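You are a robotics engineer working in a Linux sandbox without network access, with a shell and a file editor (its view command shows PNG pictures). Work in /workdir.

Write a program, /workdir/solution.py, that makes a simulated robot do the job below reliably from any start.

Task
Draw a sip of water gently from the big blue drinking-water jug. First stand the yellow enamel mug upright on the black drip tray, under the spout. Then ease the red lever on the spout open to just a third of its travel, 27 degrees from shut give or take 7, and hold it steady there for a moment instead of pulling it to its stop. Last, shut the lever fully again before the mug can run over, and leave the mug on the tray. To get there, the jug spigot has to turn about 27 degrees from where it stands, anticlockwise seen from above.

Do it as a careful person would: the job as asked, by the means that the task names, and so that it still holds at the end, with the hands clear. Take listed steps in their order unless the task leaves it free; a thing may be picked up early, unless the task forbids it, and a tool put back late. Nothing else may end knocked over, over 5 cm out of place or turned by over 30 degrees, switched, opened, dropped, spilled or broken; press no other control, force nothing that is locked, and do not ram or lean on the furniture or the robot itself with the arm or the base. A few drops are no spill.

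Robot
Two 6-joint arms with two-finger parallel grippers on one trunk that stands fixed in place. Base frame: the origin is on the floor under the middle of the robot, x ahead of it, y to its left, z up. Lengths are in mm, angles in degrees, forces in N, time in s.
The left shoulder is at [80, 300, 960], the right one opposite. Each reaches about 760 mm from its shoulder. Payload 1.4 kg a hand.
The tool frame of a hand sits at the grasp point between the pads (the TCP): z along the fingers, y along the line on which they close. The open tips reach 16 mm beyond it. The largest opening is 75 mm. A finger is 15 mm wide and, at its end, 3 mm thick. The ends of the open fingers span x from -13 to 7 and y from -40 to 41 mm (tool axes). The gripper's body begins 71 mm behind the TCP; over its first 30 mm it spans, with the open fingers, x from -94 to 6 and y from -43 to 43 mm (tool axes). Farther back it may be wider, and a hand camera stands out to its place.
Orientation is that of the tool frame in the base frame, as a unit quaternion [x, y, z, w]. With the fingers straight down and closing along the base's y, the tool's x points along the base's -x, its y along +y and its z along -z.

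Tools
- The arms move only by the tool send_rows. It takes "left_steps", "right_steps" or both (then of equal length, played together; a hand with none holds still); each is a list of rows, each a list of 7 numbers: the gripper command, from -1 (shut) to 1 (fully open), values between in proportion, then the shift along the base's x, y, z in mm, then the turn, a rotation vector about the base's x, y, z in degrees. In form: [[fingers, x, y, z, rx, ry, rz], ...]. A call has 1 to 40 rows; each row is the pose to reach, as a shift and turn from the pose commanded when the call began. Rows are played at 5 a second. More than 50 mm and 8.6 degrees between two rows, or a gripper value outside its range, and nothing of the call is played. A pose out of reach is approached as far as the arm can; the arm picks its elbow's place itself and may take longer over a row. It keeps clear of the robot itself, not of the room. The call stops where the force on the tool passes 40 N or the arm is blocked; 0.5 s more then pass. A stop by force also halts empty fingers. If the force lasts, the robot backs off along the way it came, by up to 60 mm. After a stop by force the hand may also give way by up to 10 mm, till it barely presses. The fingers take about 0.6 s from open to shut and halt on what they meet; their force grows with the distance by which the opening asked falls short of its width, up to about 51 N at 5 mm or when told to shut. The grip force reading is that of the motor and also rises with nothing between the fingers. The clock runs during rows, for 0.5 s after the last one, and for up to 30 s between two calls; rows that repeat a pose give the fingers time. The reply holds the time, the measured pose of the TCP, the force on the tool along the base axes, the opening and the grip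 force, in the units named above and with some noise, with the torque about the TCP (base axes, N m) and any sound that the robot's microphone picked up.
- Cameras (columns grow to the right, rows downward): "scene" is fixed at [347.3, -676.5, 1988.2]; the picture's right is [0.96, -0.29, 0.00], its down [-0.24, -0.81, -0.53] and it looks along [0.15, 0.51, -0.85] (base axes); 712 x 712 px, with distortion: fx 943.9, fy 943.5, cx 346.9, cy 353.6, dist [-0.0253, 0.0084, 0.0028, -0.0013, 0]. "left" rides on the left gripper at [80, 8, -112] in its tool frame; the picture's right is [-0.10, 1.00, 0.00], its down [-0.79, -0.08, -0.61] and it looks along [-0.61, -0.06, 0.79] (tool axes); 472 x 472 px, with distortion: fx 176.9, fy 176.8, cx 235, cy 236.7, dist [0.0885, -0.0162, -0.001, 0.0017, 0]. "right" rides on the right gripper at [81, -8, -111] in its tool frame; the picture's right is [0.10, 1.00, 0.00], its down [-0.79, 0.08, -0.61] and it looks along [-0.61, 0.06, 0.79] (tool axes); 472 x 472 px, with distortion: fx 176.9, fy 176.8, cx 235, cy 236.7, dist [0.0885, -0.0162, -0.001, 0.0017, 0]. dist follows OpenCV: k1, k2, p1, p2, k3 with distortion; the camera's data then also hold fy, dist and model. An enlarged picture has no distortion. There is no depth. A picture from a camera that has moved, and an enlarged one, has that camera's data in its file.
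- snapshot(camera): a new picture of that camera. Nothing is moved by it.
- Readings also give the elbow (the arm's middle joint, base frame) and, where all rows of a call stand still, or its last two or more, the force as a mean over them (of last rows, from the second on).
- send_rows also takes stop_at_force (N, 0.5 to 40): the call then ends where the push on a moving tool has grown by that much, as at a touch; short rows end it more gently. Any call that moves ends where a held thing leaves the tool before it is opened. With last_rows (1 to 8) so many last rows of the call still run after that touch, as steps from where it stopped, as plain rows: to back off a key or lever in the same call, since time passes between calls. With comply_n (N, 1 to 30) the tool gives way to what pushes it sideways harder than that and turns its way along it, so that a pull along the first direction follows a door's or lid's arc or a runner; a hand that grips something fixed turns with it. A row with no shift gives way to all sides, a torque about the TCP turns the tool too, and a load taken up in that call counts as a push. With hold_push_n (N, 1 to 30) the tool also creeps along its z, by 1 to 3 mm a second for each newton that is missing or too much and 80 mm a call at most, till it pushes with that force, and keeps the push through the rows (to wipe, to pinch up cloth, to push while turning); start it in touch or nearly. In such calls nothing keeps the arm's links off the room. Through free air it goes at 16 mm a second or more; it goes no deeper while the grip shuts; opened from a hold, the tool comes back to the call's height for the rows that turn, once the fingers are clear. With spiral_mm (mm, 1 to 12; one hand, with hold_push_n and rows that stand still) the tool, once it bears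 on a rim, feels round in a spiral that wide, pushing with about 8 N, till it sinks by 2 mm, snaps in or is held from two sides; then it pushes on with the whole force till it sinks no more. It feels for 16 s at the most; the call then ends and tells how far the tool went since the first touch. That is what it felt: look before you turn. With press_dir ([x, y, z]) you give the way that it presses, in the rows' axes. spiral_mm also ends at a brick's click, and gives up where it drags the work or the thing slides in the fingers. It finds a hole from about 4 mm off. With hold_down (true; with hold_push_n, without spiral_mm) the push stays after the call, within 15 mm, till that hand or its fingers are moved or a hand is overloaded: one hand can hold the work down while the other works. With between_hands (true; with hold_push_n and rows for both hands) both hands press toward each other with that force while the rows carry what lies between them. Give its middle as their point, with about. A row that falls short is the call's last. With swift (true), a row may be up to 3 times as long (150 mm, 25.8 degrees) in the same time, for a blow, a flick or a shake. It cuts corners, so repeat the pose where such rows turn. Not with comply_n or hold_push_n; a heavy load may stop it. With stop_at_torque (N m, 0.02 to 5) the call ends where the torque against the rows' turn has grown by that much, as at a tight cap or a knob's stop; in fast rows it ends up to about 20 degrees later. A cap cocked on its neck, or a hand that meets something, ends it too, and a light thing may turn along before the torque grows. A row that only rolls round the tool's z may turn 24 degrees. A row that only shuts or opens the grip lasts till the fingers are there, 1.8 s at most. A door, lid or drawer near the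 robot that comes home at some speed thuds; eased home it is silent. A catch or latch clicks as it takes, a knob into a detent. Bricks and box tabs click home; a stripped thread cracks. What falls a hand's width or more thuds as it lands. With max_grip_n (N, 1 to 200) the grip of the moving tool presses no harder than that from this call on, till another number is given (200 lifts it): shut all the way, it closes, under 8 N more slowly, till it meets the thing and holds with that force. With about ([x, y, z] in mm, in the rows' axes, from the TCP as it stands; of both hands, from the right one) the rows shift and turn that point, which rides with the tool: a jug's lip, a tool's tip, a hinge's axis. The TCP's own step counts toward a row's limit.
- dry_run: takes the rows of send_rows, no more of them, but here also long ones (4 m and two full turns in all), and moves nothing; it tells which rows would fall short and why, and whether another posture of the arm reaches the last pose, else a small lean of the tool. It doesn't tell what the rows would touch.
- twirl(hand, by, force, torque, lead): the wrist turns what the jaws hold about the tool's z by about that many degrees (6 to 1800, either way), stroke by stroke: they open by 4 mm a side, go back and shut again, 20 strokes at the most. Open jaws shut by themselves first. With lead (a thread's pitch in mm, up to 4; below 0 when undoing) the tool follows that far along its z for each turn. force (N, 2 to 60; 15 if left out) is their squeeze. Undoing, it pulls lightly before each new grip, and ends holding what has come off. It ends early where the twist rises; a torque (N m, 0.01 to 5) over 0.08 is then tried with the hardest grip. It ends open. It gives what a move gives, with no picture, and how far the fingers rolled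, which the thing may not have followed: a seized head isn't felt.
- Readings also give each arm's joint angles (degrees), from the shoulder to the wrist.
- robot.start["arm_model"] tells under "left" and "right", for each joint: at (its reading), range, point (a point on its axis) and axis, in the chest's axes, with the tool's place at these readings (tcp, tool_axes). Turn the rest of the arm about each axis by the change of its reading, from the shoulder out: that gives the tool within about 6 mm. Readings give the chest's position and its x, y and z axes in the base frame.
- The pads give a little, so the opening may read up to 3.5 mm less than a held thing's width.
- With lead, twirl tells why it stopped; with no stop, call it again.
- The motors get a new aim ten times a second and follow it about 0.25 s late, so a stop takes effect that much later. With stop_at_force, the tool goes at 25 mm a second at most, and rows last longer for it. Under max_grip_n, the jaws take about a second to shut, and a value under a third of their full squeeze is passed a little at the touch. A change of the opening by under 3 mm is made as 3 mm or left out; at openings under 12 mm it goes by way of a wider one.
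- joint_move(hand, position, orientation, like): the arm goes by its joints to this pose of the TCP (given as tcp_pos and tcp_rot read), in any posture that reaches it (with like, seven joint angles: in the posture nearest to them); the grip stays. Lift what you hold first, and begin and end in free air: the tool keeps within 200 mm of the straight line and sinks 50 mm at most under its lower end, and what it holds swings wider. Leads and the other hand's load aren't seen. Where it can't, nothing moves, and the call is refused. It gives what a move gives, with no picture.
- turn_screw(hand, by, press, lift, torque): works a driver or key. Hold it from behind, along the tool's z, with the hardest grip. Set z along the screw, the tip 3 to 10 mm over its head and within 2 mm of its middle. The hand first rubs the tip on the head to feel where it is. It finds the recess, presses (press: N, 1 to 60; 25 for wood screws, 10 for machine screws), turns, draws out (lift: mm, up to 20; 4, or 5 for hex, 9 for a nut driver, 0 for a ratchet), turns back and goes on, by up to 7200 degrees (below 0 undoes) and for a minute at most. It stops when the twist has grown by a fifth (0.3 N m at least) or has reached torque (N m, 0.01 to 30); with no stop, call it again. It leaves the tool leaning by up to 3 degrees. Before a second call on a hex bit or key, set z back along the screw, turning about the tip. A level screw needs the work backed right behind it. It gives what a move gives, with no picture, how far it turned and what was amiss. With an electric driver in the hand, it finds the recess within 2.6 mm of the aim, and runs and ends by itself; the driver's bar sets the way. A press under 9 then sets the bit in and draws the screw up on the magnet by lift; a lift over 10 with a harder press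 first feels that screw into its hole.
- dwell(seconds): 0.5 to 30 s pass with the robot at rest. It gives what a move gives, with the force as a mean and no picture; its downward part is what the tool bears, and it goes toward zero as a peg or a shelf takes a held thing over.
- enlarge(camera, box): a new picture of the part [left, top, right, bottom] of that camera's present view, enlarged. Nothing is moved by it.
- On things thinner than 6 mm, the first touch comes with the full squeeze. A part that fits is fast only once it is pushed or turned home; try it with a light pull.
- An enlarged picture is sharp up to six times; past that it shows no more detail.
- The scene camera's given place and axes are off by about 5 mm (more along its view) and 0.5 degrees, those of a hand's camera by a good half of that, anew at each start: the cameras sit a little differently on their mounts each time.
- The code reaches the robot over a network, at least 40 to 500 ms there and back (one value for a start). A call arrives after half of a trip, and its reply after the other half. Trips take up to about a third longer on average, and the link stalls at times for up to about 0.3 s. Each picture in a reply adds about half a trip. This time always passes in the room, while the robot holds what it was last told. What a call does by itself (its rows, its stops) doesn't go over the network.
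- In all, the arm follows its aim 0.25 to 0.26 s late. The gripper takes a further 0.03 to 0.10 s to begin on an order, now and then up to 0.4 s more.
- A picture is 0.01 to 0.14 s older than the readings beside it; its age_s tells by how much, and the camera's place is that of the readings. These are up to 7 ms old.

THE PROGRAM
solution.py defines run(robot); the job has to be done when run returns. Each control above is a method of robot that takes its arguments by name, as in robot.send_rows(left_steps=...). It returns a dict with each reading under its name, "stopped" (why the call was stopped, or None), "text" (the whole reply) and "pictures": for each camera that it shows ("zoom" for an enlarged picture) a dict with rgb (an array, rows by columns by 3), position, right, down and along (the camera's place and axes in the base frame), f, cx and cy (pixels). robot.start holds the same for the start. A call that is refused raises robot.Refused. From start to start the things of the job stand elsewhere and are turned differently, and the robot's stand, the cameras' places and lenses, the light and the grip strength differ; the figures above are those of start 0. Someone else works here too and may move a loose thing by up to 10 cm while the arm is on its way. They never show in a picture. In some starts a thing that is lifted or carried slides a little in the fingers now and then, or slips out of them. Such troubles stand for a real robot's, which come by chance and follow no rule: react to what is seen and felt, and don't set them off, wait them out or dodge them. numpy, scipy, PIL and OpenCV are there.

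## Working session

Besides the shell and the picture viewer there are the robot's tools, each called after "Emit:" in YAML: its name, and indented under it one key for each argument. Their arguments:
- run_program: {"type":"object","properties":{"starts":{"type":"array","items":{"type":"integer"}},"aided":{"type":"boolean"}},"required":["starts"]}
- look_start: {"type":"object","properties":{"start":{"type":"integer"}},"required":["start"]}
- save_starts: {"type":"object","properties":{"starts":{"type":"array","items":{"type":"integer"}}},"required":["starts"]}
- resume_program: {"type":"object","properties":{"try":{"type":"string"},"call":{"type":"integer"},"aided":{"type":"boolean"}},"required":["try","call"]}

Start 0 reads:
clock: 0.0
left_tcp_pos: [399.3, 300.9, 884.1]
left_tcp_rot: [-0.001, 1.0, -0.006, 0.005]
left_ft_force: [-0.9, -0.7, 0.2]
left_ft_torque: [0.0, -0.01, 0.0]
left_width: 75.0
left_finger_force: 0.1
left_joint angles: [-0.4, 26.7, 0.0, 93.3, 59.4, 89.3, -0.3]
left_elbow: [198.8, 301.2, 1195.9]
right_tcp_pos: [398.7, -296.9, 884.0]
right_tcp_rot: [0.003, 1.0, 0.004, 0.003]
right_ft_force: [-1.1, -0.3, 0.1]
right_ft_torque: [0.03, 0.0, -0.03]
right_width: 75.0
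right_finger_force: 0.2
right_joint angles: [0.3, 26.8, 0.0, 93.3, 59.5, 89.6, 0.6]
right_elbow: [198.9, -299.1, 1196.1]
chest position: [-0.1, 0.0, 960.1]
chest axes: [[1.0, 0.0, 0.0], [0.0, 1.0, 0.0], [0.0, 0.0, 1.0]]
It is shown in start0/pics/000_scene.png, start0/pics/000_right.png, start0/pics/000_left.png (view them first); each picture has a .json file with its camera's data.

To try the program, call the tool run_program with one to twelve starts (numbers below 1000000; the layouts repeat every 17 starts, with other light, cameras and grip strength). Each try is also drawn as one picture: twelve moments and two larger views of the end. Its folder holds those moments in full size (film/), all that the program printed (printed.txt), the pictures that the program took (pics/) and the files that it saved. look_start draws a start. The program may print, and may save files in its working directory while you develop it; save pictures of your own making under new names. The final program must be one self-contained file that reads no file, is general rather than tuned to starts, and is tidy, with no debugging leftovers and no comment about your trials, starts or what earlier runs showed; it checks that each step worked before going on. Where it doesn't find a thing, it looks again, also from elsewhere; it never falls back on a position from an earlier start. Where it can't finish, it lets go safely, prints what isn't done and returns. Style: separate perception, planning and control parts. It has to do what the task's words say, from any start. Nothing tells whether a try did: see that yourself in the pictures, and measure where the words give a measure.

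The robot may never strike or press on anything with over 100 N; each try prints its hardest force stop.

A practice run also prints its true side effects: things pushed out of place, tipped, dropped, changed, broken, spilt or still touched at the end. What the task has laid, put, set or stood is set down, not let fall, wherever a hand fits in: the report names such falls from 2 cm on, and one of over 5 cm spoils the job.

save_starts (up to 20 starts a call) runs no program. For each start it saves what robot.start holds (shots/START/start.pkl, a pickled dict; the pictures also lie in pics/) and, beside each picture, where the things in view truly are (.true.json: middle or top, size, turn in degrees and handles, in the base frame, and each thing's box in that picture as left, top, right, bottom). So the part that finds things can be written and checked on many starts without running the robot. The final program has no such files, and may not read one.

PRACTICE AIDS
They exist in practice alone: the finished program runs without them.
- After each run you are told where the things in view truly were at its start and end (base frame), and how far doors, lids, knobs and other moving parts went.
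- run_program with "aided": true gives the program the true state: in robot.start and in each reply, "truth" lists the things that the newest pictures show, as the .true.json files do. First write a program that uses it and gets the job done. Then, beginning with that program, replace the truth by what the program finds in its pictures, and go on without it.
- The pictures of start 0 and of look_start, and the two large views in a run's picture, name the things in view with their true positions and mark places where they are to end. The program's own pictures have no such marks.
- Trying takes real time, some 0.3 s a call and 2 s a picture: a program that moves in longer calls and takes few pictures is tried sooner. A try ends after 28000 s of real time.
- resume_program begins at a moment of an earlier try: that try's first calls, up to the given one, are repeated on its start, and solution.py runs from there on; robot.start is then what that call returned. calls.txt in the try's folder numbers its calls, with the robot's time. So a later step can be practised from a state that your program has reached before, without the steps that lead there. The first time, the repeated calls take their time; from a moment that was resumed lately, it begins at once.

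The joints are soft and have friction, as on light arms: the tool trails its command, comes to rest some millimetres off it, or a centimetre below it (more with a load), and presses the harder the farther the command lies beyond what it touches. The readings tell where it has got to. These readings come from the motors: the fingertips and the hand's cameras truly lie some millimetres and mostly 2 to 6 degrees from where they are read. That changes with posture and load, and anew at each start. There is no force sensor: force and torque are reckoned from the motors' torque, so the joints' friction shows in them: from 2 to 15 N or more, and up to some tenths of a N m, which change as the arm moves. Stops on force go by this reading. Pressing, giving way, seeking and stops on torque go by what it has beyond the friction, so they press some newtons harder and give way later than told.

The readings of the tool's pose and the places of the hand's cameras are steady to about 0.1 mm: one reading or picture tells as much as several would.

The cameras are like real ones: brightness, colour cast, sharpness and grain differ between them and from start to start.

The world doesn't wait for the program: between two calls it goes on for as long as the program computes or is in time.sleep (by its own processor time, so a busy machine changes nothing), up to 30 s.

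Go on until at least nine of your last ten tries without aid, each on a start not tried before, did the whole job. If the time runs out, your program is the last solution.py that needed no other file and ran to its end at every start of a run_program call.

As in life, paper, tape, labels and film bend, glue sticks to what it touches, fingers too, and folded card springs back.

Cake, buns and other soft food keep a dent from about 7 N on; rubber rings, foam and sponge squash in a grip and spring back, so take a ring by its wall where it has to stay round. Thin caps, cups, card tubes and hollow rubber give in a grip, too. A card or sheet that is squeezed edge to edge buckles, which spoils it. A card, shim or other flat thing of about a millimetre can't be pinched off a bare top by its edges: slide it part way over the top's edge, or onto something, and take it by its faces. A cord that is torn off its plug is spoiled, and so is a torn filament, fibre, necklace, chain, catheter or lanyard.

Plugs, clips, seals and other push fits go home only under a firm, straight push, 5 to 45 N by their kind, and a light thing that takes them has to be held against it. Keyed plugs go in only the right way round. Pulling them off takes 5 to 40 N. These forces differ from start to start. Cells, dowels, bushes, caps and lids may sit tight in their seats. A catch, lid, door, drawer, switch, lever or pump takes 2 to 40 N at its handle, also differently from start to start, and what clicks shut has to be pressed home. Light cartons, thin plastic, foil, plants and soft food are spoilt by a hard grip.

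```bash
cd /workdir; ls -laR . | head -50; cat start0/pics/*.json; nproc; free -g; python3 -c "import cv2, scipy, numpy; print(cv2.__version__, scipy.__version__, numpy.__version__)"; pip list 2>/dev/null
```

```text
.:
total 16
drwxr-xr-x  4 agent agent 4096 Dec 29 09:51 .
drwxr-xr-x 22 root  root  4096 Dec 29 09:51 ..
drwxr-xr-x  2 agent agent 4096 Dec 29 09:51 pics
drwxr-xr-x  3 agent agent 4096 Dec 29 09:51 start0

./pics:
total 8
drwxr-xr-x 2 agent agent 4096 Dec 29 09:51 .
drwxr-xr-x 4 agent agent 4096 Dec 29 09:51 ..

./start0:
total 12
drwxr-xr-x 3 agent agent 4096 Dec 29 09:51 .
drwxr-xr-x 4 agent agent 4096 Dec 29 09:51 ..
drwxr-xr-x 2 agent agent 4096 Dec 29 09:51 pics

./start0/pics:
total 1504
drwxr-xr-x 2 agent agent   4096 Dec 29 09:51 .
drwxr-xr-x 3 agent agent   4096 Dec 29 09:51 ..
-rw-r--r-- 1 agent agent    272 Jan  1  1970 000_left.json
-rw-r--r-- 1 agent agent 364056 Jan  1  1970 000_left.png
-rw-r--r-- 1 agent agent    274 Jan  1  1970 000_right.json
-rw-r--r-- 1 agent agent 344819 Jan  1  1970 000_right.png
-rw-r--r-- 1 agent agent    276 Jan  1  1970 000_scene.json
-rw-r--r-- 1 agent agent 803517 Jan  1  1970 000_scene.png
{"position": [317.7, 310.3, 994.6], "right": [0.096, 0.9953, -0.0101], "down": [0.7807, -0.069, 0.6211], "along": [0.6175, -0.0676, -0.7836], "f": 176.9, "cx": 235.0, "cy": 236.7, "fy": 176.8, "dist": [0.0885, -0.0162, -0.001, 0.0017, 0], "model": "radial", "age_s": 0.09}{"position": [316.9, -305.1, 994.2], "right": [-0.0928, 0.9957, 0.0066], "down": [0.7829, 0.0689, 0.6183], "along": [0.6151, 0.0626, -0.7859], "f": 176.9, "cx": 235.0, "cy": 236.7, "fy": 176.8, "dist": [0.0885, -0.0162, -0.001, 0.0017, 0], "model": "radial", "age_s": 0.073}{"position": [347.3, -676.5, 1988.2], "right": [0.9578, -0.2876, 0.0], "down": [-0.2439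, -0.8123, -0.5298], "along": [0.1524, 0.5074, -0.8481], "f": 943.9, "cx": 346.9, "cy": 353.6, "fy": 943.5, "dist": [-0.0253, 0.0084, 0.0028, -0.0013, 0], "model": "radial", "age_s": 0.072}2
               total        used        free      shared  buff/cache   available
Mem:               3           0           3           0           0           3
Swap:              0           0           0
4.12.0 1.16.1 2.3.5
```

View /workdir/start0/pics/000_scene.png

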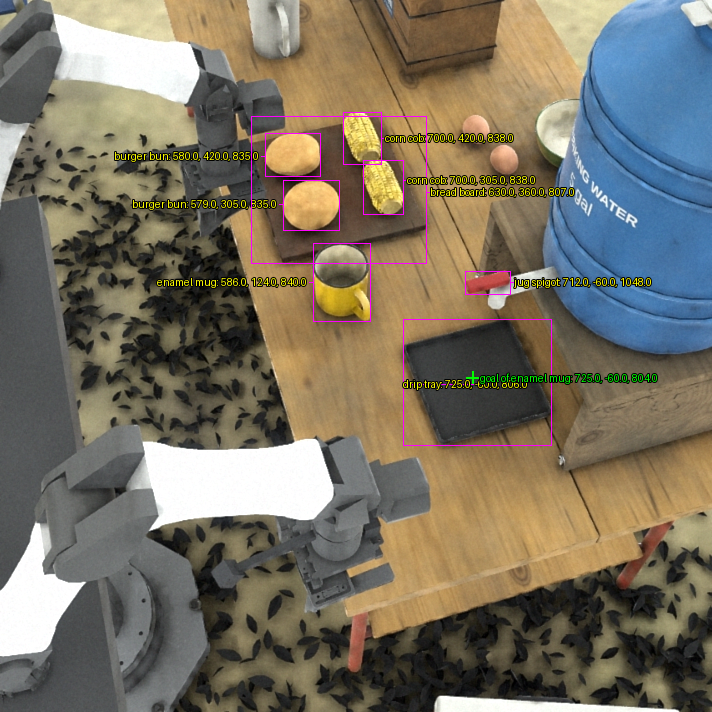

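View /workdir/start0/pics/000_right.png

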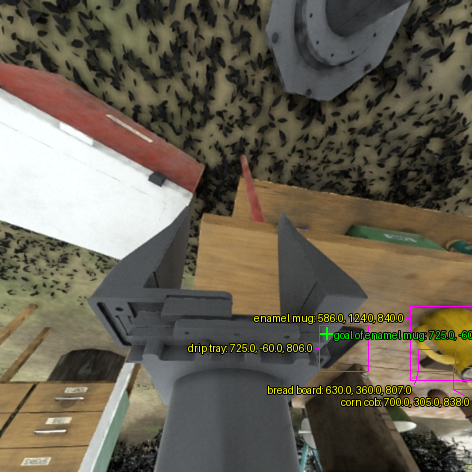

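View /workdir/start0/pics/000_left.png

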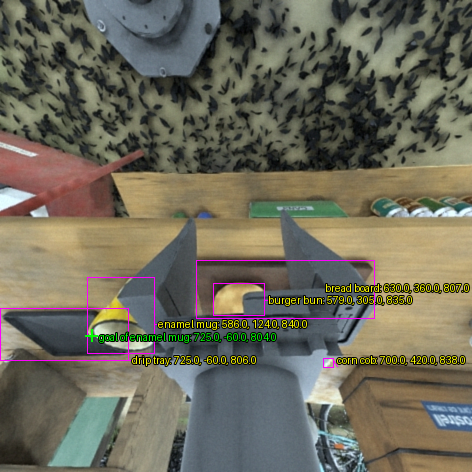

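Emit:
save_starts:
  starts: [0,1,2,3,4,5,6,7,8,9,10,11,12,13,14,15,16]

```text
shots/0: start.pkl, pics/000_scene.true.json, pics/000_right.true.json, pics/000_left.true.json
shots/1: start.pkl, pics/000_scene.true.json, pics/000_right.true.json, pics/000_left.true.json
shots/2: start.pkl, pics/000_scene.true.json, pics/000_right.true.json, pics/000_left.true.json
shots/3: start.pkl, pics/000_scene.true.json, pics/000_right.true.json, pics/000_left.true.json
shots/4: start.pkl, pics/000_scene.true.json, pics/000_right.true.json, pics/000_left.true.json
shots/5: start.pkl, pics/000_scene.true.json, pics/000_right.true.json, pics/000_left.true.json
shots/6: start.pkl, pics/000_scene.true.json, pics/000_right.true.json, pics/000_left.true.json
shots/7: start.pkl, pics/000_scene.true.json, pics/000_right.true.json, pics/000_left.true.json
shots/8: start.pkl, pics/000_scene.true.json, pics/000_right.true.json, pics/000_left.true.json
shots/9: start.pkl, pics/000_scene.true.json, pics/000_right.true.json, pics/000_left.true.json
shots/10: start.pkl, pics/000_scene.true.json, pics/000_right.true.json, pics/000_left.true.json
shots/11: start.pkl, pics/000_scene.true.json, pics/000_right.true.json, pics/000_left.true.json
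shots/12: start.pkl, pics/000_scene.true.json, pics/000_right.true.json, pics/000_left.true.json
shots/13: start.pkl, pics/000_scene.true.json, pics/000_right.true.json, pics/000_left.true.json
shots/14: start.pkl, pics/000_scene.true.json, pics/000_right.true.json, pics/000_left.true.json
shots/15: start.pkl, pics/000_scene.true.json, pics/000_right.true.json, pics/000_left.true.json
shots/16: start.pkl, pics/000_scene.true.json, pics/000_right.true.json, pics/000_left.true.json
```

```bash
cd /workdir; ls shots/0 shots/0/pics; cat shots/0/pics/000_scene.true.json; python3 -c "
import pickle, pprint
s=pickle.load(open('shots/0/start.pkl','rb'))
for k,v in s.items():
    if k=='pictures':
        for c,p in v.items(): print(c,{a:(b.shape if a=='rgb' else b) for a,b in p.items()})
    else: print(k,':',v)
"
```

```text
shots/0:
pics
start.pkl

shots/0/pics:
000_left.json
000_left.png
000_left.true.json
000_right.json
000_right.png
000_right.true.json
000_scene.json
000_scene.png
000_scene.true.json
{"time_s": 0.0, "things": [{"name": "enamel mug", "centre": [586.0, 124.0, 840.0], "size": [119.0, 80.0, 80.0], "yaw": -74.0, "tilt": 0, "foot_top_z": [800.0, 880.0], "handles": [[601.0, 74.0, 846.0]], "box": [313, 243, 370, 321]}, {"name": "drip tray", "top": [725.0, -60.0, 804.0], "size": [150.0, 150.0], "yaw": -90.0}, {"name": "jug spigot", "centre": [712.0, -60.0, 1048.0], "handles": [[700.0, -60.0, 1048.0]], "moves": "turns", "axis": [0.0, 0.0, 1.0], "pivot": [735.0, -60.0, 1042.0], "now": 0.0, "shut_open": [0.0, 80.0], "box": [465, 271, 510, 294]}, {"name": "burger bun", "centre": [579.0, 305.0, 835.0], "corners": [[619.0, 330.0, 836.0], [552.0, 342.0, 831.0], [538.0, 287.0, 831.0], [598.0, 263.0, 838.0]], "top_z": 857.0, "box": [283, 180, 339, 230]}, {"name": "burger bun",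 "centre": [580.0, 420.0, 835.0], "corners": [[624.0, 424.0, 840.0], [576.0, 466.0, 835.0], [533.0, 417.0, 835.0], [584.0, 374.0, 849.0]], "top_z": 857.0, "box": [265, 133, 320, 176]}, {"name": "bread board", "centre": [630.0, 360.0, 807.0], "size": [260.0, 240.0, 14.0], "yaw": -90.0, "tilt": 0, "foot_top_z": [800.0, 814.0], "box": [251, 116, 426, 263]}, {"name": "corn cob", "centre": [700.0, 305.0, 838.0], "size": [86.0, 47.0, 47.0], "yaw": -90.0, "tilt": 0, "foot_top_z": [814.0, 861.0], "box": [363, 160, 403, 214]}, {"name": "corn cob", "centre": [700.0, 420.0, 838.0], "size": [86.0, 47.0, 47.0], "yaw": -90.0, "tilt": 0, "foot_top_z": [814.0, 861.0], "box": [343, 112, 381, 164]}, {"name": "drip tray", "centre": [725.0, -60.0, 806.0], "size": [170.0, 170.0, 12.0], "yaw": -90.0, "tilt": 0, "foot_top_z": [800.0, 812.0], "box": [403, 319, 551, 445]}]}stopped : None
text : clock: 0.0
left_tcp_pos: [399.3, 300.9, 884.1]
left_tcp_rot: [-0.001, 1.0, -0.006, 0.005]
left_ft_force: [-0.9, -0.7, 0.2]
left_ft_torque: [0.0, -0.01, 0.0]
left_width: 75.0
left_finger_force: 0.1
left_joint angles: [-0.4, 26.7, 0.0, 93.3, 59.4, 89.3, -0.3]
left_elbow: [198.8, 301.2, 1195.9]
right_tcp_pos: [398.7, -296.9, 884.0]
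right_tcp_rot: [0.003, 1.0, 0.004, 0.003]
right_ft_force: [-1.1, -0.3, 0.1]
right_ft_torque: [0.03, 0.0, -0.03]
right_width: 75.0
right_finger_force: 0.2
right_joint angles: [0.3, 26.8, 0.0, 93.3, 59.5, 89.6, 0.6]
right_elbow: [198.9, -299.1, 1196.1]
chest position: [-0.1, 0.0, 960.1]
chest axes: [[1.0, 0.0, 0.0], [0.0, 1.0, 0.0], [0.0, 0.0, 1.0]]
clock : 0.0
left_tcp_pos : [399.3, 300.9, 884.1]
left_tcp_rot : [-0.001, 1.0, -0.006, 0.005]
left_ft_force : [-0.9, -0.7, 0.2]
left_ft_torque : [0.0, -0.01, 0.0]
left_width : 75.0
left_finger_force : 0.1
left_joint angles : [-0.4, 26.7, 0.0, 93.3, 59.4, 89.3, -0.3]
left_elbow : [198.8, 301.2, 1195.9]
right_tcp_pos : [398.7, -296.9, 884.0]
right_tcp_rot : [0.003, 1.0, 0.004, 0.003]
right_ft_force : [-1.1, -0.3, 0.1]
right_ft_torque : [0.03, 0.0, -0.03]
right_width : 75.0
right_finger_force : 0.2
right_joint angles : [0.3, 26.8, 0.0, 93.3, 59.5, 89.6, 0.6]
right_elbow : [198.9, -299.1, 1196.1]
chest position : [-0.1, 0.0, 960.1]
chest axes : [[1.0, 0.0, 0.0], [0.0, 1.0, 0.0], [0.0, 0.0, 1.0]]
scene {'position': array([ 347.3, -676.5, 1988.2]), 'right': array([ 0.9578, -0.2876,  0.    ]), 'down': array([-0.2439, -0.8123, -0.5298]), 'along': array([ 0.1524,  0.5074, -0.8481]), 'f': 943.9, 'cx': 346.9, 'cy': 353.6, 'fy': 943.5, 'dist': array([-0.0253,  0.0084,  0.0028, -0.0013,  0.    ]), 'model': 'radial', 'age_s': 0.072, 'rgb': (712, 712, 3)}
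right {'position': array([ 316.9, -305.1,  994.2]), 'right': array([-0.0928,  0.9957,  0.0066]), 'down': array([0.7829, 0.0689, 0.6183]), 'along': array([ 0.6151,  0.0626, -0.7859]), 'f': 176.9, 'cx': 235.0, 'cy': 236.7, 'fy': 176.8, 'dist': array([ 0.0885, -0.0162, -0.001 ,  0.0017,  0.    ]), 'model': 'radial', 'age_s': 0.073, 'rgb': (472, 472, 3)}
left {'position': array([317.7, 310.3, 994.6]), 'right': array([ 0.096 ,  0.9953, -0.0101]), 'down': array([ 0.7807, -0.069 ,  0.6211]), 'along': array([ 0.6175, -0.0676, -0.7836]), 'f': 176.9, 'cx': 235.0, 'cy': 236.7, 'fy': 176.8, 'dist': array([ 0.0885, -0.0162, -0.001 ,  0.0017,  0.    ]), 'model': 'radial', 'age_s': 0.09, 'rgb': (472, 472, 3)}
arm_model : {'left': {'at': [-0.44, 26.73, 0.0, 93.35, 59.37, 89.33, -0.34], 'range': [[-148.0, 173.0], [-88.0, 118.0], [0.0, 0.0], [2.0, 175.0], [-88.0, 88.0], [2.0, 178.0], [-118.0, 118.0]], 'point': [[60.0, 300.0, -40.9], [80.0, 300.1, 0.0], [80.0, 300.1, 0.0], [198.7, 301.0, 235.8], [440.8, 302.9, 164.9], [481.0, 303.2, 91.3], [441.9, 302.5, 55.6]], 'axis': [[0.0, 0.0, -1.0], [-0.0076, 1.0, 0.0], [0.0, 0.0, 0.0], [-0.0076, 1.0, 0.0], [-0.0076, 1.0, 0.0], [0.9999, 0.0076, 0.0097], [-0.0098, 0.0117, 0.9999]], 'slides': [False, False, False, False, False, False, False], 'tcp': [399.2, 300.9, -75.8], 'tool_axes': [[-1.0, -0.0017, -0.0098], [-0.0016, 0.9999, -0.0117], [0.0098, -0.0117, -0.9999]]}, 'right': {'at': [0.29, 26.8, 0.0, 93.28, 59.54, 89.64, 0.58], 'range': [[-148.0, 173.0], [-88.0, 118.0], [0.0, 0.0], [2.0, 175.0], [-88.0, 88.0], [2.0, 178.0], [-118.0, 118.0]], 'point': [[60.0, -300.0, -40.9], [80.0, -299.9, 0.0], [80.0, -299.9, 0.0], [199.0, -299.3, 235.6], [441.1, -298.0, 164.8], [481.1, -297.9, 91.0], [441.8, -297.8, 55.5]], 'axis': [[0.0, 0.0, 1.0], [-0.0051, 1.0, 0.0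], [0.0, 0.0, 0.0], [-0.0051, 1.0, 0.0], [-0.0051, 1.0, 0.0], [-1.0, -0.0051, -0.0065], [0.0065, 0.0063, -1.0]], 'slides': [False, False, False, False, False, False, False], 'tcp': [398.7, -296.8, -75.8], 'tool_axes': [[-1.0, 0.005, -0.0065], [0.0049, 1.0, 0.0064], [0.0065, 0.0063, -1.0]]}}
```

```bash
cd /workdir; mkdir -p dev; python3 -c "
import pickle, numpy as np, cv2, json
ims=[]
for i in range(17):
    s=pickle.load(open(f'shots/{i}/start.pkl','rb'))
    im=s['pictures']['scene']['rgb'][:,:,::-1].copy()
    cv2.putText(im,str(i),(10,40),0,1.3,(0,0,255),3)
    ims.append(im)
    p=s['pictures']['scene']
    print(i,im.shape,p['position'],p['along'],p['f'])
    for t in json.load(open(f'shots/{i}/pics/000_scene.true.json')) if isinstance(json.load(open(f'shots/{i}/pics/000_scene.true.json')),list) else json.load(open(f'shots/{i}/pics/000_scene.true.json'))['things']:
        if t['name'] in ('enamel mug','jug spigot','drip tray') or 'jug' in t['name']: print('   ',t)
ims=[cv2.resize(i,(712,712)) for i in ims]
ims+= [np.zeros_like(ims[0])]
for k in range(3):
    g=ims[k*6:k*6+6]
    cv2.imwrite(f'dev/sheet{k}.png',np.vstack([np.hstack(g[:3]),np.hstack(g[3:])]))
"
```

```text
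0 (712, 712, 3) [ 347.3 -676.5 1988.2] [ 0.1524  0.5074 -0.8481] 943.9
    {'name': 'enamel mug', 'centre': [586.0, 124.0, 840.0], 'size': [119.0, 80.0, 80.0], 'yaw': -74.0, 'tilt': 0, 'foot_top_z': [800.0, 880.0], 'handles': [[601.0, 74.0, 846.0]], 'box': [313, 243, 370, 321]}
    {'name': 'drip tray', 'top': [725.0, -60.0, 804.0], 'size': [150.0, 150.0], 'yaw': -90.0}
    {'name': 'jug spigot', 'centre': [712.0, -60.0, 1048.0], 'handles': [[700.0, -60.0, 1048.0]], 'moves': 'turns', 'axis': [0.0, 0.0, 1.0], 'pivot': [735.0, -60.0, 1042.0], 'now': 0.0, 'shut_open': [0.0, 80.0], 'box': [465, 271, 510, 294]}
    {'name': 'drip tray', 'centre': [725.0, -60.0, 806.0], 'size': [170.0, 170.0, 12.0], 'yaw': -90.0, 'tilt': 0, 'foot_top_z': [800.0, 812.0], 'box': [403, 319, 551, 445]}
1 (712, 712, 3) [ 609.5 -670.7 1482.6] [-0.1132  0.8295 -0.547 ] 888.4
    {'name': 'enamel mug', 'centre': [507.0, 108.0, 840.0], 'size': [119.0, 80.0, 80.0], 'yaw': -121.0, 'tilt': 0, 'foot_top_z': [800.0, 880.0], 'handles': [[480.0, 63.0, 846.0]], 'box': [313, 401, 396, 499]}
    {'name': 'drip tray', 'top': [675.0, -10.0, 804.0], 'size': [150.0, 150.0], 'yaw': -90.0}
    {'name': 'jug spigot', 'centre': [662.0, -10.0, 1048.0], 'handles': [[650.0, -10.0, 1048.0]], 'moves': 'turns', 'axis': [0.0, 0.0, 1.0], 'pivot': [685.0, -10.0, 1042.0], 'now': 0.0, 'shut_open': [0.0, 80.0], 'box': [475, 365, 540, 388]}
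    {'name': 'drip tray', 'centre': [675.0, -10.0, 806.0], 'size': [170.0, 170.0, 12.0], 'yaw': -90.0, 'tilt': 0, 'foot_top_z': [800.0, 812.0], 'box': [406, 507, 588, 654]}
2 (712, 712, 3) [ 192.  -873.1 2298.9] [ 0.1727  0.536  -0.8264] 943.9
    {'name': 'enamel mug', 'centre': [496.0, 131.0, 840.0], 'size': [119.0, 80.0, 80.0], 'yaw': 128.0, 'tilt': 0, 'foot_top_z': [800.0, 880.0], 'handles': [[463.0, 172.0, 846.0]], 'box': [308, 302, 364, 360]}
    {'name': 'drip tray', 'top': [675.0, 40.0, 804.0], 'size': [150.0, 150.0], 'yaw': -90.0}
    {'name': 'jug spigot', 'centre': [662.0, 40.0, 1048.0], 'handles': [[650.0, 40.0, 1048.0]], 'moves': 'turns', 'axis': [0.0, 0.0, 1.0], 'pivot': [685.0, 40.0, 1042.0], 'now': 0.0, 'shut_open': [0.0, 80.0], 'box': [426, 265, 460, 282]}
    {'name': 'drip tray', 'centre': [675.0, 40.0, 806.0], 'size': [170.0, 170.0, 12.0], 'yaw': -90.0, 'tilt': 0, 'foot_top_z': [800.0, 812.0], 'box': [382, 307, 495, 400]}
3 (712, 712, 3) [ 506.1  699.1 1491.5] [ 0.0433 -0.8038 -0.5934] 744.2
    {'name': 'enamel mug', 'centre': [615.0, 235.0, 840.0], 'size': [119.0, 80.0, 80.0], 'yaw': 106.0, 'tilt': 0, 'foot_top_z': [800.0, 880.0], 'handles': [[600.0, 285.0, 846.0]], 'box': [212, 528, 295, 656]}
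    {'name': 'drip tray', 'top': [675.0, 40.0, 804.0], 'size': [150.0, 150.0], 'yaw': -90.0}
    {'name': 'jug spigot', 'centre': [662.0, 40.0, 1048.0], 'handles': [[650.0, 40.0, 1048.0]], 'moves': 'turns', 'axis': [0.0, 0.0, 1.0], 'pivot': [685.0, 40.0, 1042.0], 'now': 0.0, 'shut_open': [0.0, 80.0], 'box': [202, 314, 255, 331]}
    {'name': 'drip tray', 'centre': [675.0, 40.0, 806.0], 'size': [170.0, 170.0, 12.0], 'yaw': -90.0, 'tilt': 0, 'foot_top_z': [800.0, 812.0], 'box': [152, 431, 307, 539]}
4 (712, 712, 3) [  34.4 -625.  2002.3] [ 0.1902  0.5166 -0.8348] 943.9
    {'name': 'enamel mug', 'centre': [267.0, 80.0, 840.0], 'size': [119.0, 80.0, 80.0], 'yaw': 156.0, 'tilt': 0, 'foot_top_z': [800.0, 880.0], 'handles': [[219.0, 101.0, 846.0]], 'box': [298, 319, 379, 395]}
    {'name': 'drip tray', 'top': [475.0, -10.0, 804.0], 'size': [150.0, 150.0], 'yaw': -90.0}
    {'name': 'jug spigot', 'centre': [462.0, -10.0, 1048.0], 'handles': [[450.0, -10.0, 1048.0]], 'moves': 'turns', 'axis': [0.0, 0.0, 1.0], 'pivot': [485.0, -10.0, 1042.0], 'now': 0.0, 'shut_open': [0.0, 80.0], 'box': [481, 268, 525, 292]}
    {'name': 'drip tray', 'centre': [475.0, -10.0, 806.0], 'size': [170.0, 170.0, 12.0], 'yaw': -90.0, 'tilt': 0, 'foot_top_z': [800.0, 812.0], 'box': [416, 316, 566, 420]}
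5 (712, 712, 3) [ 465.5  495.9 1690.4] [ 0.0186 -0.6251 -0.7803] 903.1
    {'name': 'enamel mug', 'centre': [580.0, 107.0, 840.0], 'size': [119.0, 80.0, 80.0], 'yaw': -105.0, 'tilt': 0, 'foot_top_z': [800.0, 880.0], 'handles': [[567.0, 56.0, 846.0]], 'box': [186, 521, 277, 649]}
    {'name': 'drip tray', 'top': [625.0, -60.0, 804.0], 'size': [150.0, 150.0], 'yaw': -90.0}
    {'name': 'jug spigot', 'centre': [612.0, -60.0, 1048.0], 'handles': [[600.0, -60.0, 1048.0]], 'moves': 'turns', 'axis': [0.0, 0.0, 1.0], 'pivot': [635.0, -60.0, 1042.0], 'now': 0.0, 'shut_open': [0.0, 80.0], 'box': [175, 304, 236, 323]}
    {'name': 'drip tray', 'centre': [625.0, -60.0, 806.0], 'size': [170.0, 170.0, 12.0], 'yaw': -90.0, 'tilt': 0, 'foot_top_z': [800.0, 812.0], 'box': [133, 390, 299, 523]}
6 (712, 712, 3) [ 279.7 -441.4 1694.5] [ 0.2119  0.5027 -0.8381] 734.3
    {'name': 'enamel mug', 'centre': [486.0, 73.0, 840.0], 'size': [119.0, 80.0, 80.0], 'yaw': 151.0, 'tilt': 0, 'foot_top_z': [800.0, 880.0], 'handles': [[440.0, 99.0, 846.0]], 'box': [301, 313, 387, 392]}
    {'name': 'drip tray', 'top': [675.0, -10.0, 804.0], 'size': [150.0, 150.0], 'yaw': -90.0}
    {'name': 'jug spigot', 'centre': [662.0, -10.0, 1048.0], 'handles': [[650.0, -10.0, 1048.0]], 'moves': 'turns', 'axis': [0.0, 0.0, 1.0], 'pivot': [685.0, -10.0, 1042.0], 'now': 0.0, 'shut_open': [0.0, 80.0], 'box': [487, 247, 534, 274]}
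    {'name': 'drip tray', 'centre': [675.0, -10.0, 806.0], 'size': [170.0, 170.0, 12.0], 'yaw': -90.0, 'tilt': 0, 'foot_top_z': [800.0, 812.0], 'box': [409, 304, 568, 437]}
7 (712, 712, 3) [ 219.2 -534.7 1632.8] [ 0.2163  0.6213 -0.7531] 745.5
    {'name': 'enamel mug', 'centre': [411.0, 63.0, 840.0], 'size': [119.0, 80.0, 80.0], 'yaw': 158.0, 'tilt': 0, 'foot_top_z': [800.0, 880.0], 'handles': [[362.0, 83.0, 846.0]], 'box': [290, 341, 381, 424]}
    {'name': 'drip tray', 'top': [625.0, -10.0, 804.0], 'size': [150.0, 150.0], 'yaw': -90.0}
    {'name': 'jug spigot', 'centre': [612.0, -10.0, 1048.0], 'handles': [[600.0, -10.0, 1048.0]], 'moves': 'turns', 'axis': [0.0, 0.0, 1.0], 'pivot': [635.0, -10.0, 1042.0], 'now': 0.0, 'shut_open': [0.0, 80.0], 'box': [496, 259, 545, 284]}
    {'name': 'drip tray', 'centre': [625.0, -10.0, 806.0], 'size': [170.0, 170.0, 12.0], 'yaw': -90.0, 'tilt': 0, 'foot_top_z': [800.0, 812.0], 'box': [419, 338, 583, 446]}
8 (712, 712, 3) [ 550.3 -688.7 1497.3] [-0.0824  0.8311 -0.55  ] 921.2
    {'name': 'enamel mug', 'centre': [452.0, 90.0, 840.0], 'size': [119.0, 80.0, 80.0], 'yaw': 97.0, 'tilt': 0, 'foot_top_z': [800.0, 880.0], 'handles': [[445.0, 142.0, 846.0]], 'box': [292, 407, 370, 514]}
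    {'name': 'drip tray', 'top': [675.0, -10.0, 804.0], 'size': [150.0, 150.0], 'yaw': -90.0}
    {'name': 'jug spigot', 'centre': [662.0, -10.0, 1048.0], 'handles': [[650.0, -10.0, 1048.0]], 'moves': 'turns', 'axis': [0.0, 0.0, 1.0], 'pivot': [685.0, -10.0, 1042.0], 'now': 0.0, 'shut_open': [0.0, 80.0], 'box': [521, 349, 586, 371]}
    {'name': 'drip tray', 'centre': [675.0, -10.0, 806.0], 'size': [170.0, 170.0, 12.0], 'yaw': -90.0, 'tilt': 0, 'foot_top_z': [800.0, 812.0], 'box': [451, 493, 633, 634]}
9 (712, 712, 3) [-116.7 -451.4 1557.9] [ 0.5426  0.574  -0.6133] 790.3
    {'name': 'enamel mug', 'centre': [331.0, 135.0, 840.0], 'size': [119.0, 80.0, 80.0], 'yaw': -5.0, 'tilt': 0, 'foot_top_z': [800.0, 880.0], 'handles': [[383.0, 131.0, 846.0]], 'box': [242, 405, 325, 492]}
    {'name': 'drip tray', 'top': [475.0, -10.0, 804.0], 'size': [150.0, 150.0], 'yaw': -90.0}
    {'name': 'jug spigot', 'centre': [462.0, -10.0, 1048.0], 'handles': [[450.0, -10.0, 1048.0]], 'moves': 'turns', 'axis': [0.0, 0.0, 1.0], 'pivot': [485.0, -10.0, 1042.0], 'now': 0.0, 'shut_open': [0.0, 80.0], 'box': [434, 305, 475, 335]}
    {'name': 'drip tray', 'centre': [475.0, -10.0, 806.0], 'size': [170.0, 170.0, 12.0], 'yaw': -90.0, 'tilt': 0, 'foot_top_z': [800.0, 812.0], 'box': [356, 405, 490, 538]}
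10 (712, 712, 3) [ 188.4 -455.5 1635. ] [ 0.356   0.5402 -0.7625] 676.5
    {'name': 'enamel mug', 'centre': [518.0, 95.0, 840.0], 'size': [119.0, 80.0, 80.0], 'yaw': 153.0, 'tilt': 0, 'foot_top_z': [800.0, 880.0], 'handles': [[472.0, 119.0, 846.0]], 'box': [289, 323, 367, 397]}
    {'name': 'drip tray', 'top': [725.0, -10.0, 804.0], 'size': [150.0, 150.0], 'yaw': -90.0}
    {'name': 'jug spigot', 'centre': [712.0, -10.0, 1048.0], 'handles': [[700.0, -10.0, 1048.0]], 'moves': 'turns', 'axis': [0.0, 0.0, 1.0], 'pivot': [735.0, -10.0, 1042.0], 'now': 0.0, 'shut_open': [0.0, 80.0], 'box': [473, 238, 512, 265]}
    {'name': 'drip tray', 'centre': [725.0, -10.0, 806.0], 'size': [170.0, 170.0, 12.0], 'yaw': -90.0, 'tilt': 0, 'foot_top_z': [800.0, 812.0], 'box': [400, 309, 548, 425]}
11 (712, 712, 3) [ 250.  -609.  1518.7] [ 0.3044  0.7104 -0.6345] 673.0
    {'name': 'enamel mug', 'centre': [552.0, 155.0, 840.0], 'size': [119.0, 80.0, 80.0], 'yaw': -64.0, 'tilt': 0, 'foot_top_z': [800.0, 880.0], 'handles': [[575.0, 108.0, 846.0]], 'box': [300, 311, 365, 381]}
    {'name': 'drip tray', 'top': [725.0, -10.0, 804.0], 'size': [150.0, 150.0], 'yaw': -90.0}
    {'name': 'jug spigot', 'centre': [712.0, -10.0, 1048.0], 'handles': [[700.0, -10.0, 1048.0]], 'moves': 'turns', 'axis': [0.0, 0.0, 1.0], 'pivot': [735.0, -10.0, 1042.0], 'now': 0.0, 'shut_open': [0.0, 80.0], 'box': [477, 262, 519, 283]}
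    {'name': 'drip tray', 'centre': [725.0, -10.0, 806.0], 'size': [170.0, 170.0, 12.0], 'yaw': -90.0, 'tilt': 0, 'foot_top_z': [800.0, 812.0], 'box': [409, 357, 561, 447]}
12 (712, 712, 3) [ 562.7 -672.4 1485.9] [-0.1181  0.8271 -0.5494] 892.1
    {'name': 'enamel mug', 'centre': [439.0, 167.0, 840.0], 'size': [119.0, 80.0, 80.0], 'yaw': 126.0, 'tilt': 0, 'foot_top_z': [800.0, 880.0], 'handles': [[408.0, 209.0, 846.0]], 'box': [318, 378, 391, 473]}
    {'name': 'drip tray', 'top': [625.0, -10.0, 804.0], 'size': [150.0, 150.0], 'yaw': -90.0}
    {'name': 'jug spigot', 'centre': [612.0, -10.0, 1048.0], 'handles': [[600.0, -10.0, 1048.0]], 'moves': 'turns', 'axis': [0.0, 0.0, 1.0], 'pivot': [635.0, -10.0, 1042.0], 'now': 0.0, 'shut_open': [0.0, 80.0], 'box': [482, 357, 546, 381]}
    {'name': 'drip tray', 'centre': [625.0, -10.0, 806.0], 'size': [170.0, 170.0, 12.0], 'yaw': -90.0, 'tilt': 0, 'foot_top_z': [800.0, 812.0], 'box': [413, 498, 593, 644]}
13 (712, 712, 3) [ 976.9  510.3 1533.8] [-0.5573 -0.5884 -0.5858] 927.2
    {'name': 'enamel mug', 'centre': [608.0, 151.0, 840.0], 'size': [119.0, 80.0, 80.0], 'yaw': 1.0, 'tilt': 0, 'foot_top_z': [800.0, 880.0], 'handles': [[660.0, 152.0, 846.0]], 'box': [328, 559, 440, 687]}
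    {'name': 'drip tray', 'top': [675.0, -60.0, 804.0], 'size': [150.0, 150.0], 'yaw': -90.0}
    {'name': 'jug spigot', 'centre': [662.0, -60.0, 1048.0], 'handles': [[650.0, -60.0, 1048.0]], 'moves': 'turns', 'axis': [0.0, 0.0, 1.0], 'pivot': [685.0, -60.0, 1042.0], 'now': 0.0, 'shut_open': [0.0, 80.0], 'box': [135, 354, 196, 395]}
    {'name': 'drip tray', 'centre': [675.0, -60.0, 806.0], 'size': [170.0, 170.0, 12.0], 'yaw': -90.0, 'tilt': 0, 'foot_top_z': [800.0, 812.0], 'box': [147, 486, 298, 630]}
14 (712, 712, 3) [ 255.9 -600.1 1542.3] [ 0.2749  0.7001 -0.6591] 681.1
    {'name': 'enamel mug', 'centre': [501.0, 169.0, 840.0], 'size': [119.0, 80.0, 80.0], 'yaw': -167.0, 'tilt': 0, 'foot_top_z': [800.0, 880.0], 'handles': [[450.0, 157.0, 846.0]], 'box': [285, 308, 354, 378]}
    {'name': 'drip tray', 'top': [725.0, -10.0, 804.0], 'size': [150.0, 150.0], 'yaw': -90.0}
    {'name': 'jug spigot', 'centre': [712.0, -10.0, 1048.0], 'handles': [[700.0, -10.0, 1048.0]], 'moves': 'turns', 'axis': [0.0, 0.0, 1.0], 'pivot': [735.0, -10.0, 1042.0], 'now': 0.0, 'shut_open': [0.0, 80.0], 'box': [496, 262, 539, 283]}
    {'name': 'drip tray', 'centre': [725.0, -10.0, 806.0], 'size': [170.0, 170.0, 12.0], 'yaw': -90.0, 'tilt': 0, 'foot_top_z': [800.0, 812.0], 'box': [424, 354, 577, 458]}
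15 (712, 712, 3) [ 356.1 -606.5 1551.2] [ 0.0983  0.783  -0.6143] 943.9
    {'name': 'enamel mug', 'centre': [477.0, 173.0, 840.0], 'size': [119.0, 80.0, 80.0], 'yaw': 80.0, 'tilt': 0, 'foot_top_z': [800.0, 880.0], 'handles': [[486.0, 225.0, 846.0]], 'box': [330, 374, 408, 481]}
    {'name': 'drip tray', 'top': [575.0, -10.0, 804.0], 'size': [150.0, 150.0], 'yaw': -90.0}
    {'name': 'jug spigot', 'centre': [562.0, -10.0, 1048.0], 'handles': [[550.0, -10.0, 1048.0]], 'moves': 'turns', 'axis': [0.0, 0.0, 1.0], 'pivot': [585.0, -10.0, 1042.0], 'now': 0.0, 'shut_open': [0.0, 80.0], 'box': [469, 360, 536, 385]}
    {'name': 'drip tray', 'centre': [575.0, -10.0, 806.0], 'size': [170.0, 170.0, 12.0], 'yaw': -90.0, 'tilt': 0, 'foot_top_z': [800.0, 812.0], 'box': [394, 488, 599, 627]}
16 (712, 712, 3) [ 655.3 -566.7 1642.3] [-0.1381  0.6614 -0.7372] 943.9
    {'name': 'enamel mug', 'centre': [488.0, 198.0, 840.0], 'size': [119.0, 80.0, 80.0], 'yaw': 89.0, 'tilt': 0, 'foot_top_z': [800.0, 880.0], 'handles': [[490.0, 250.0, 846.0]], 'box': [301, 278, 374, 380]}
    {'name': 'drip tray', 'top': [725.0, -10.0, 804.0], 'size': [150.0, 150.0], 'yaw': -90.0}
    {'name': 'jug spigot', 'centre': [712.0, -10.0, 1048.0], 'handles': [[700.0, -10.0, 1048.0]], 'moves': 'turns', 'axis': [0.0, 0.0, 1.0], 'pivot': [735.0, -10.0, 1042.0], 'now': 0.0, 'shut_open': [0.0, 80.0], 'box': [513, 349, 580, 378]}
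    {'name': 'drip tray', 'centre': [725.0, -10.0, 806.0], 'size': [170.0, 170.0, 12.0], 'yaw': -90.0, 'tilt': 0, 'foot_top_z': [800.0, 812.0], 'box': [429, 441, 608, 611]}
```

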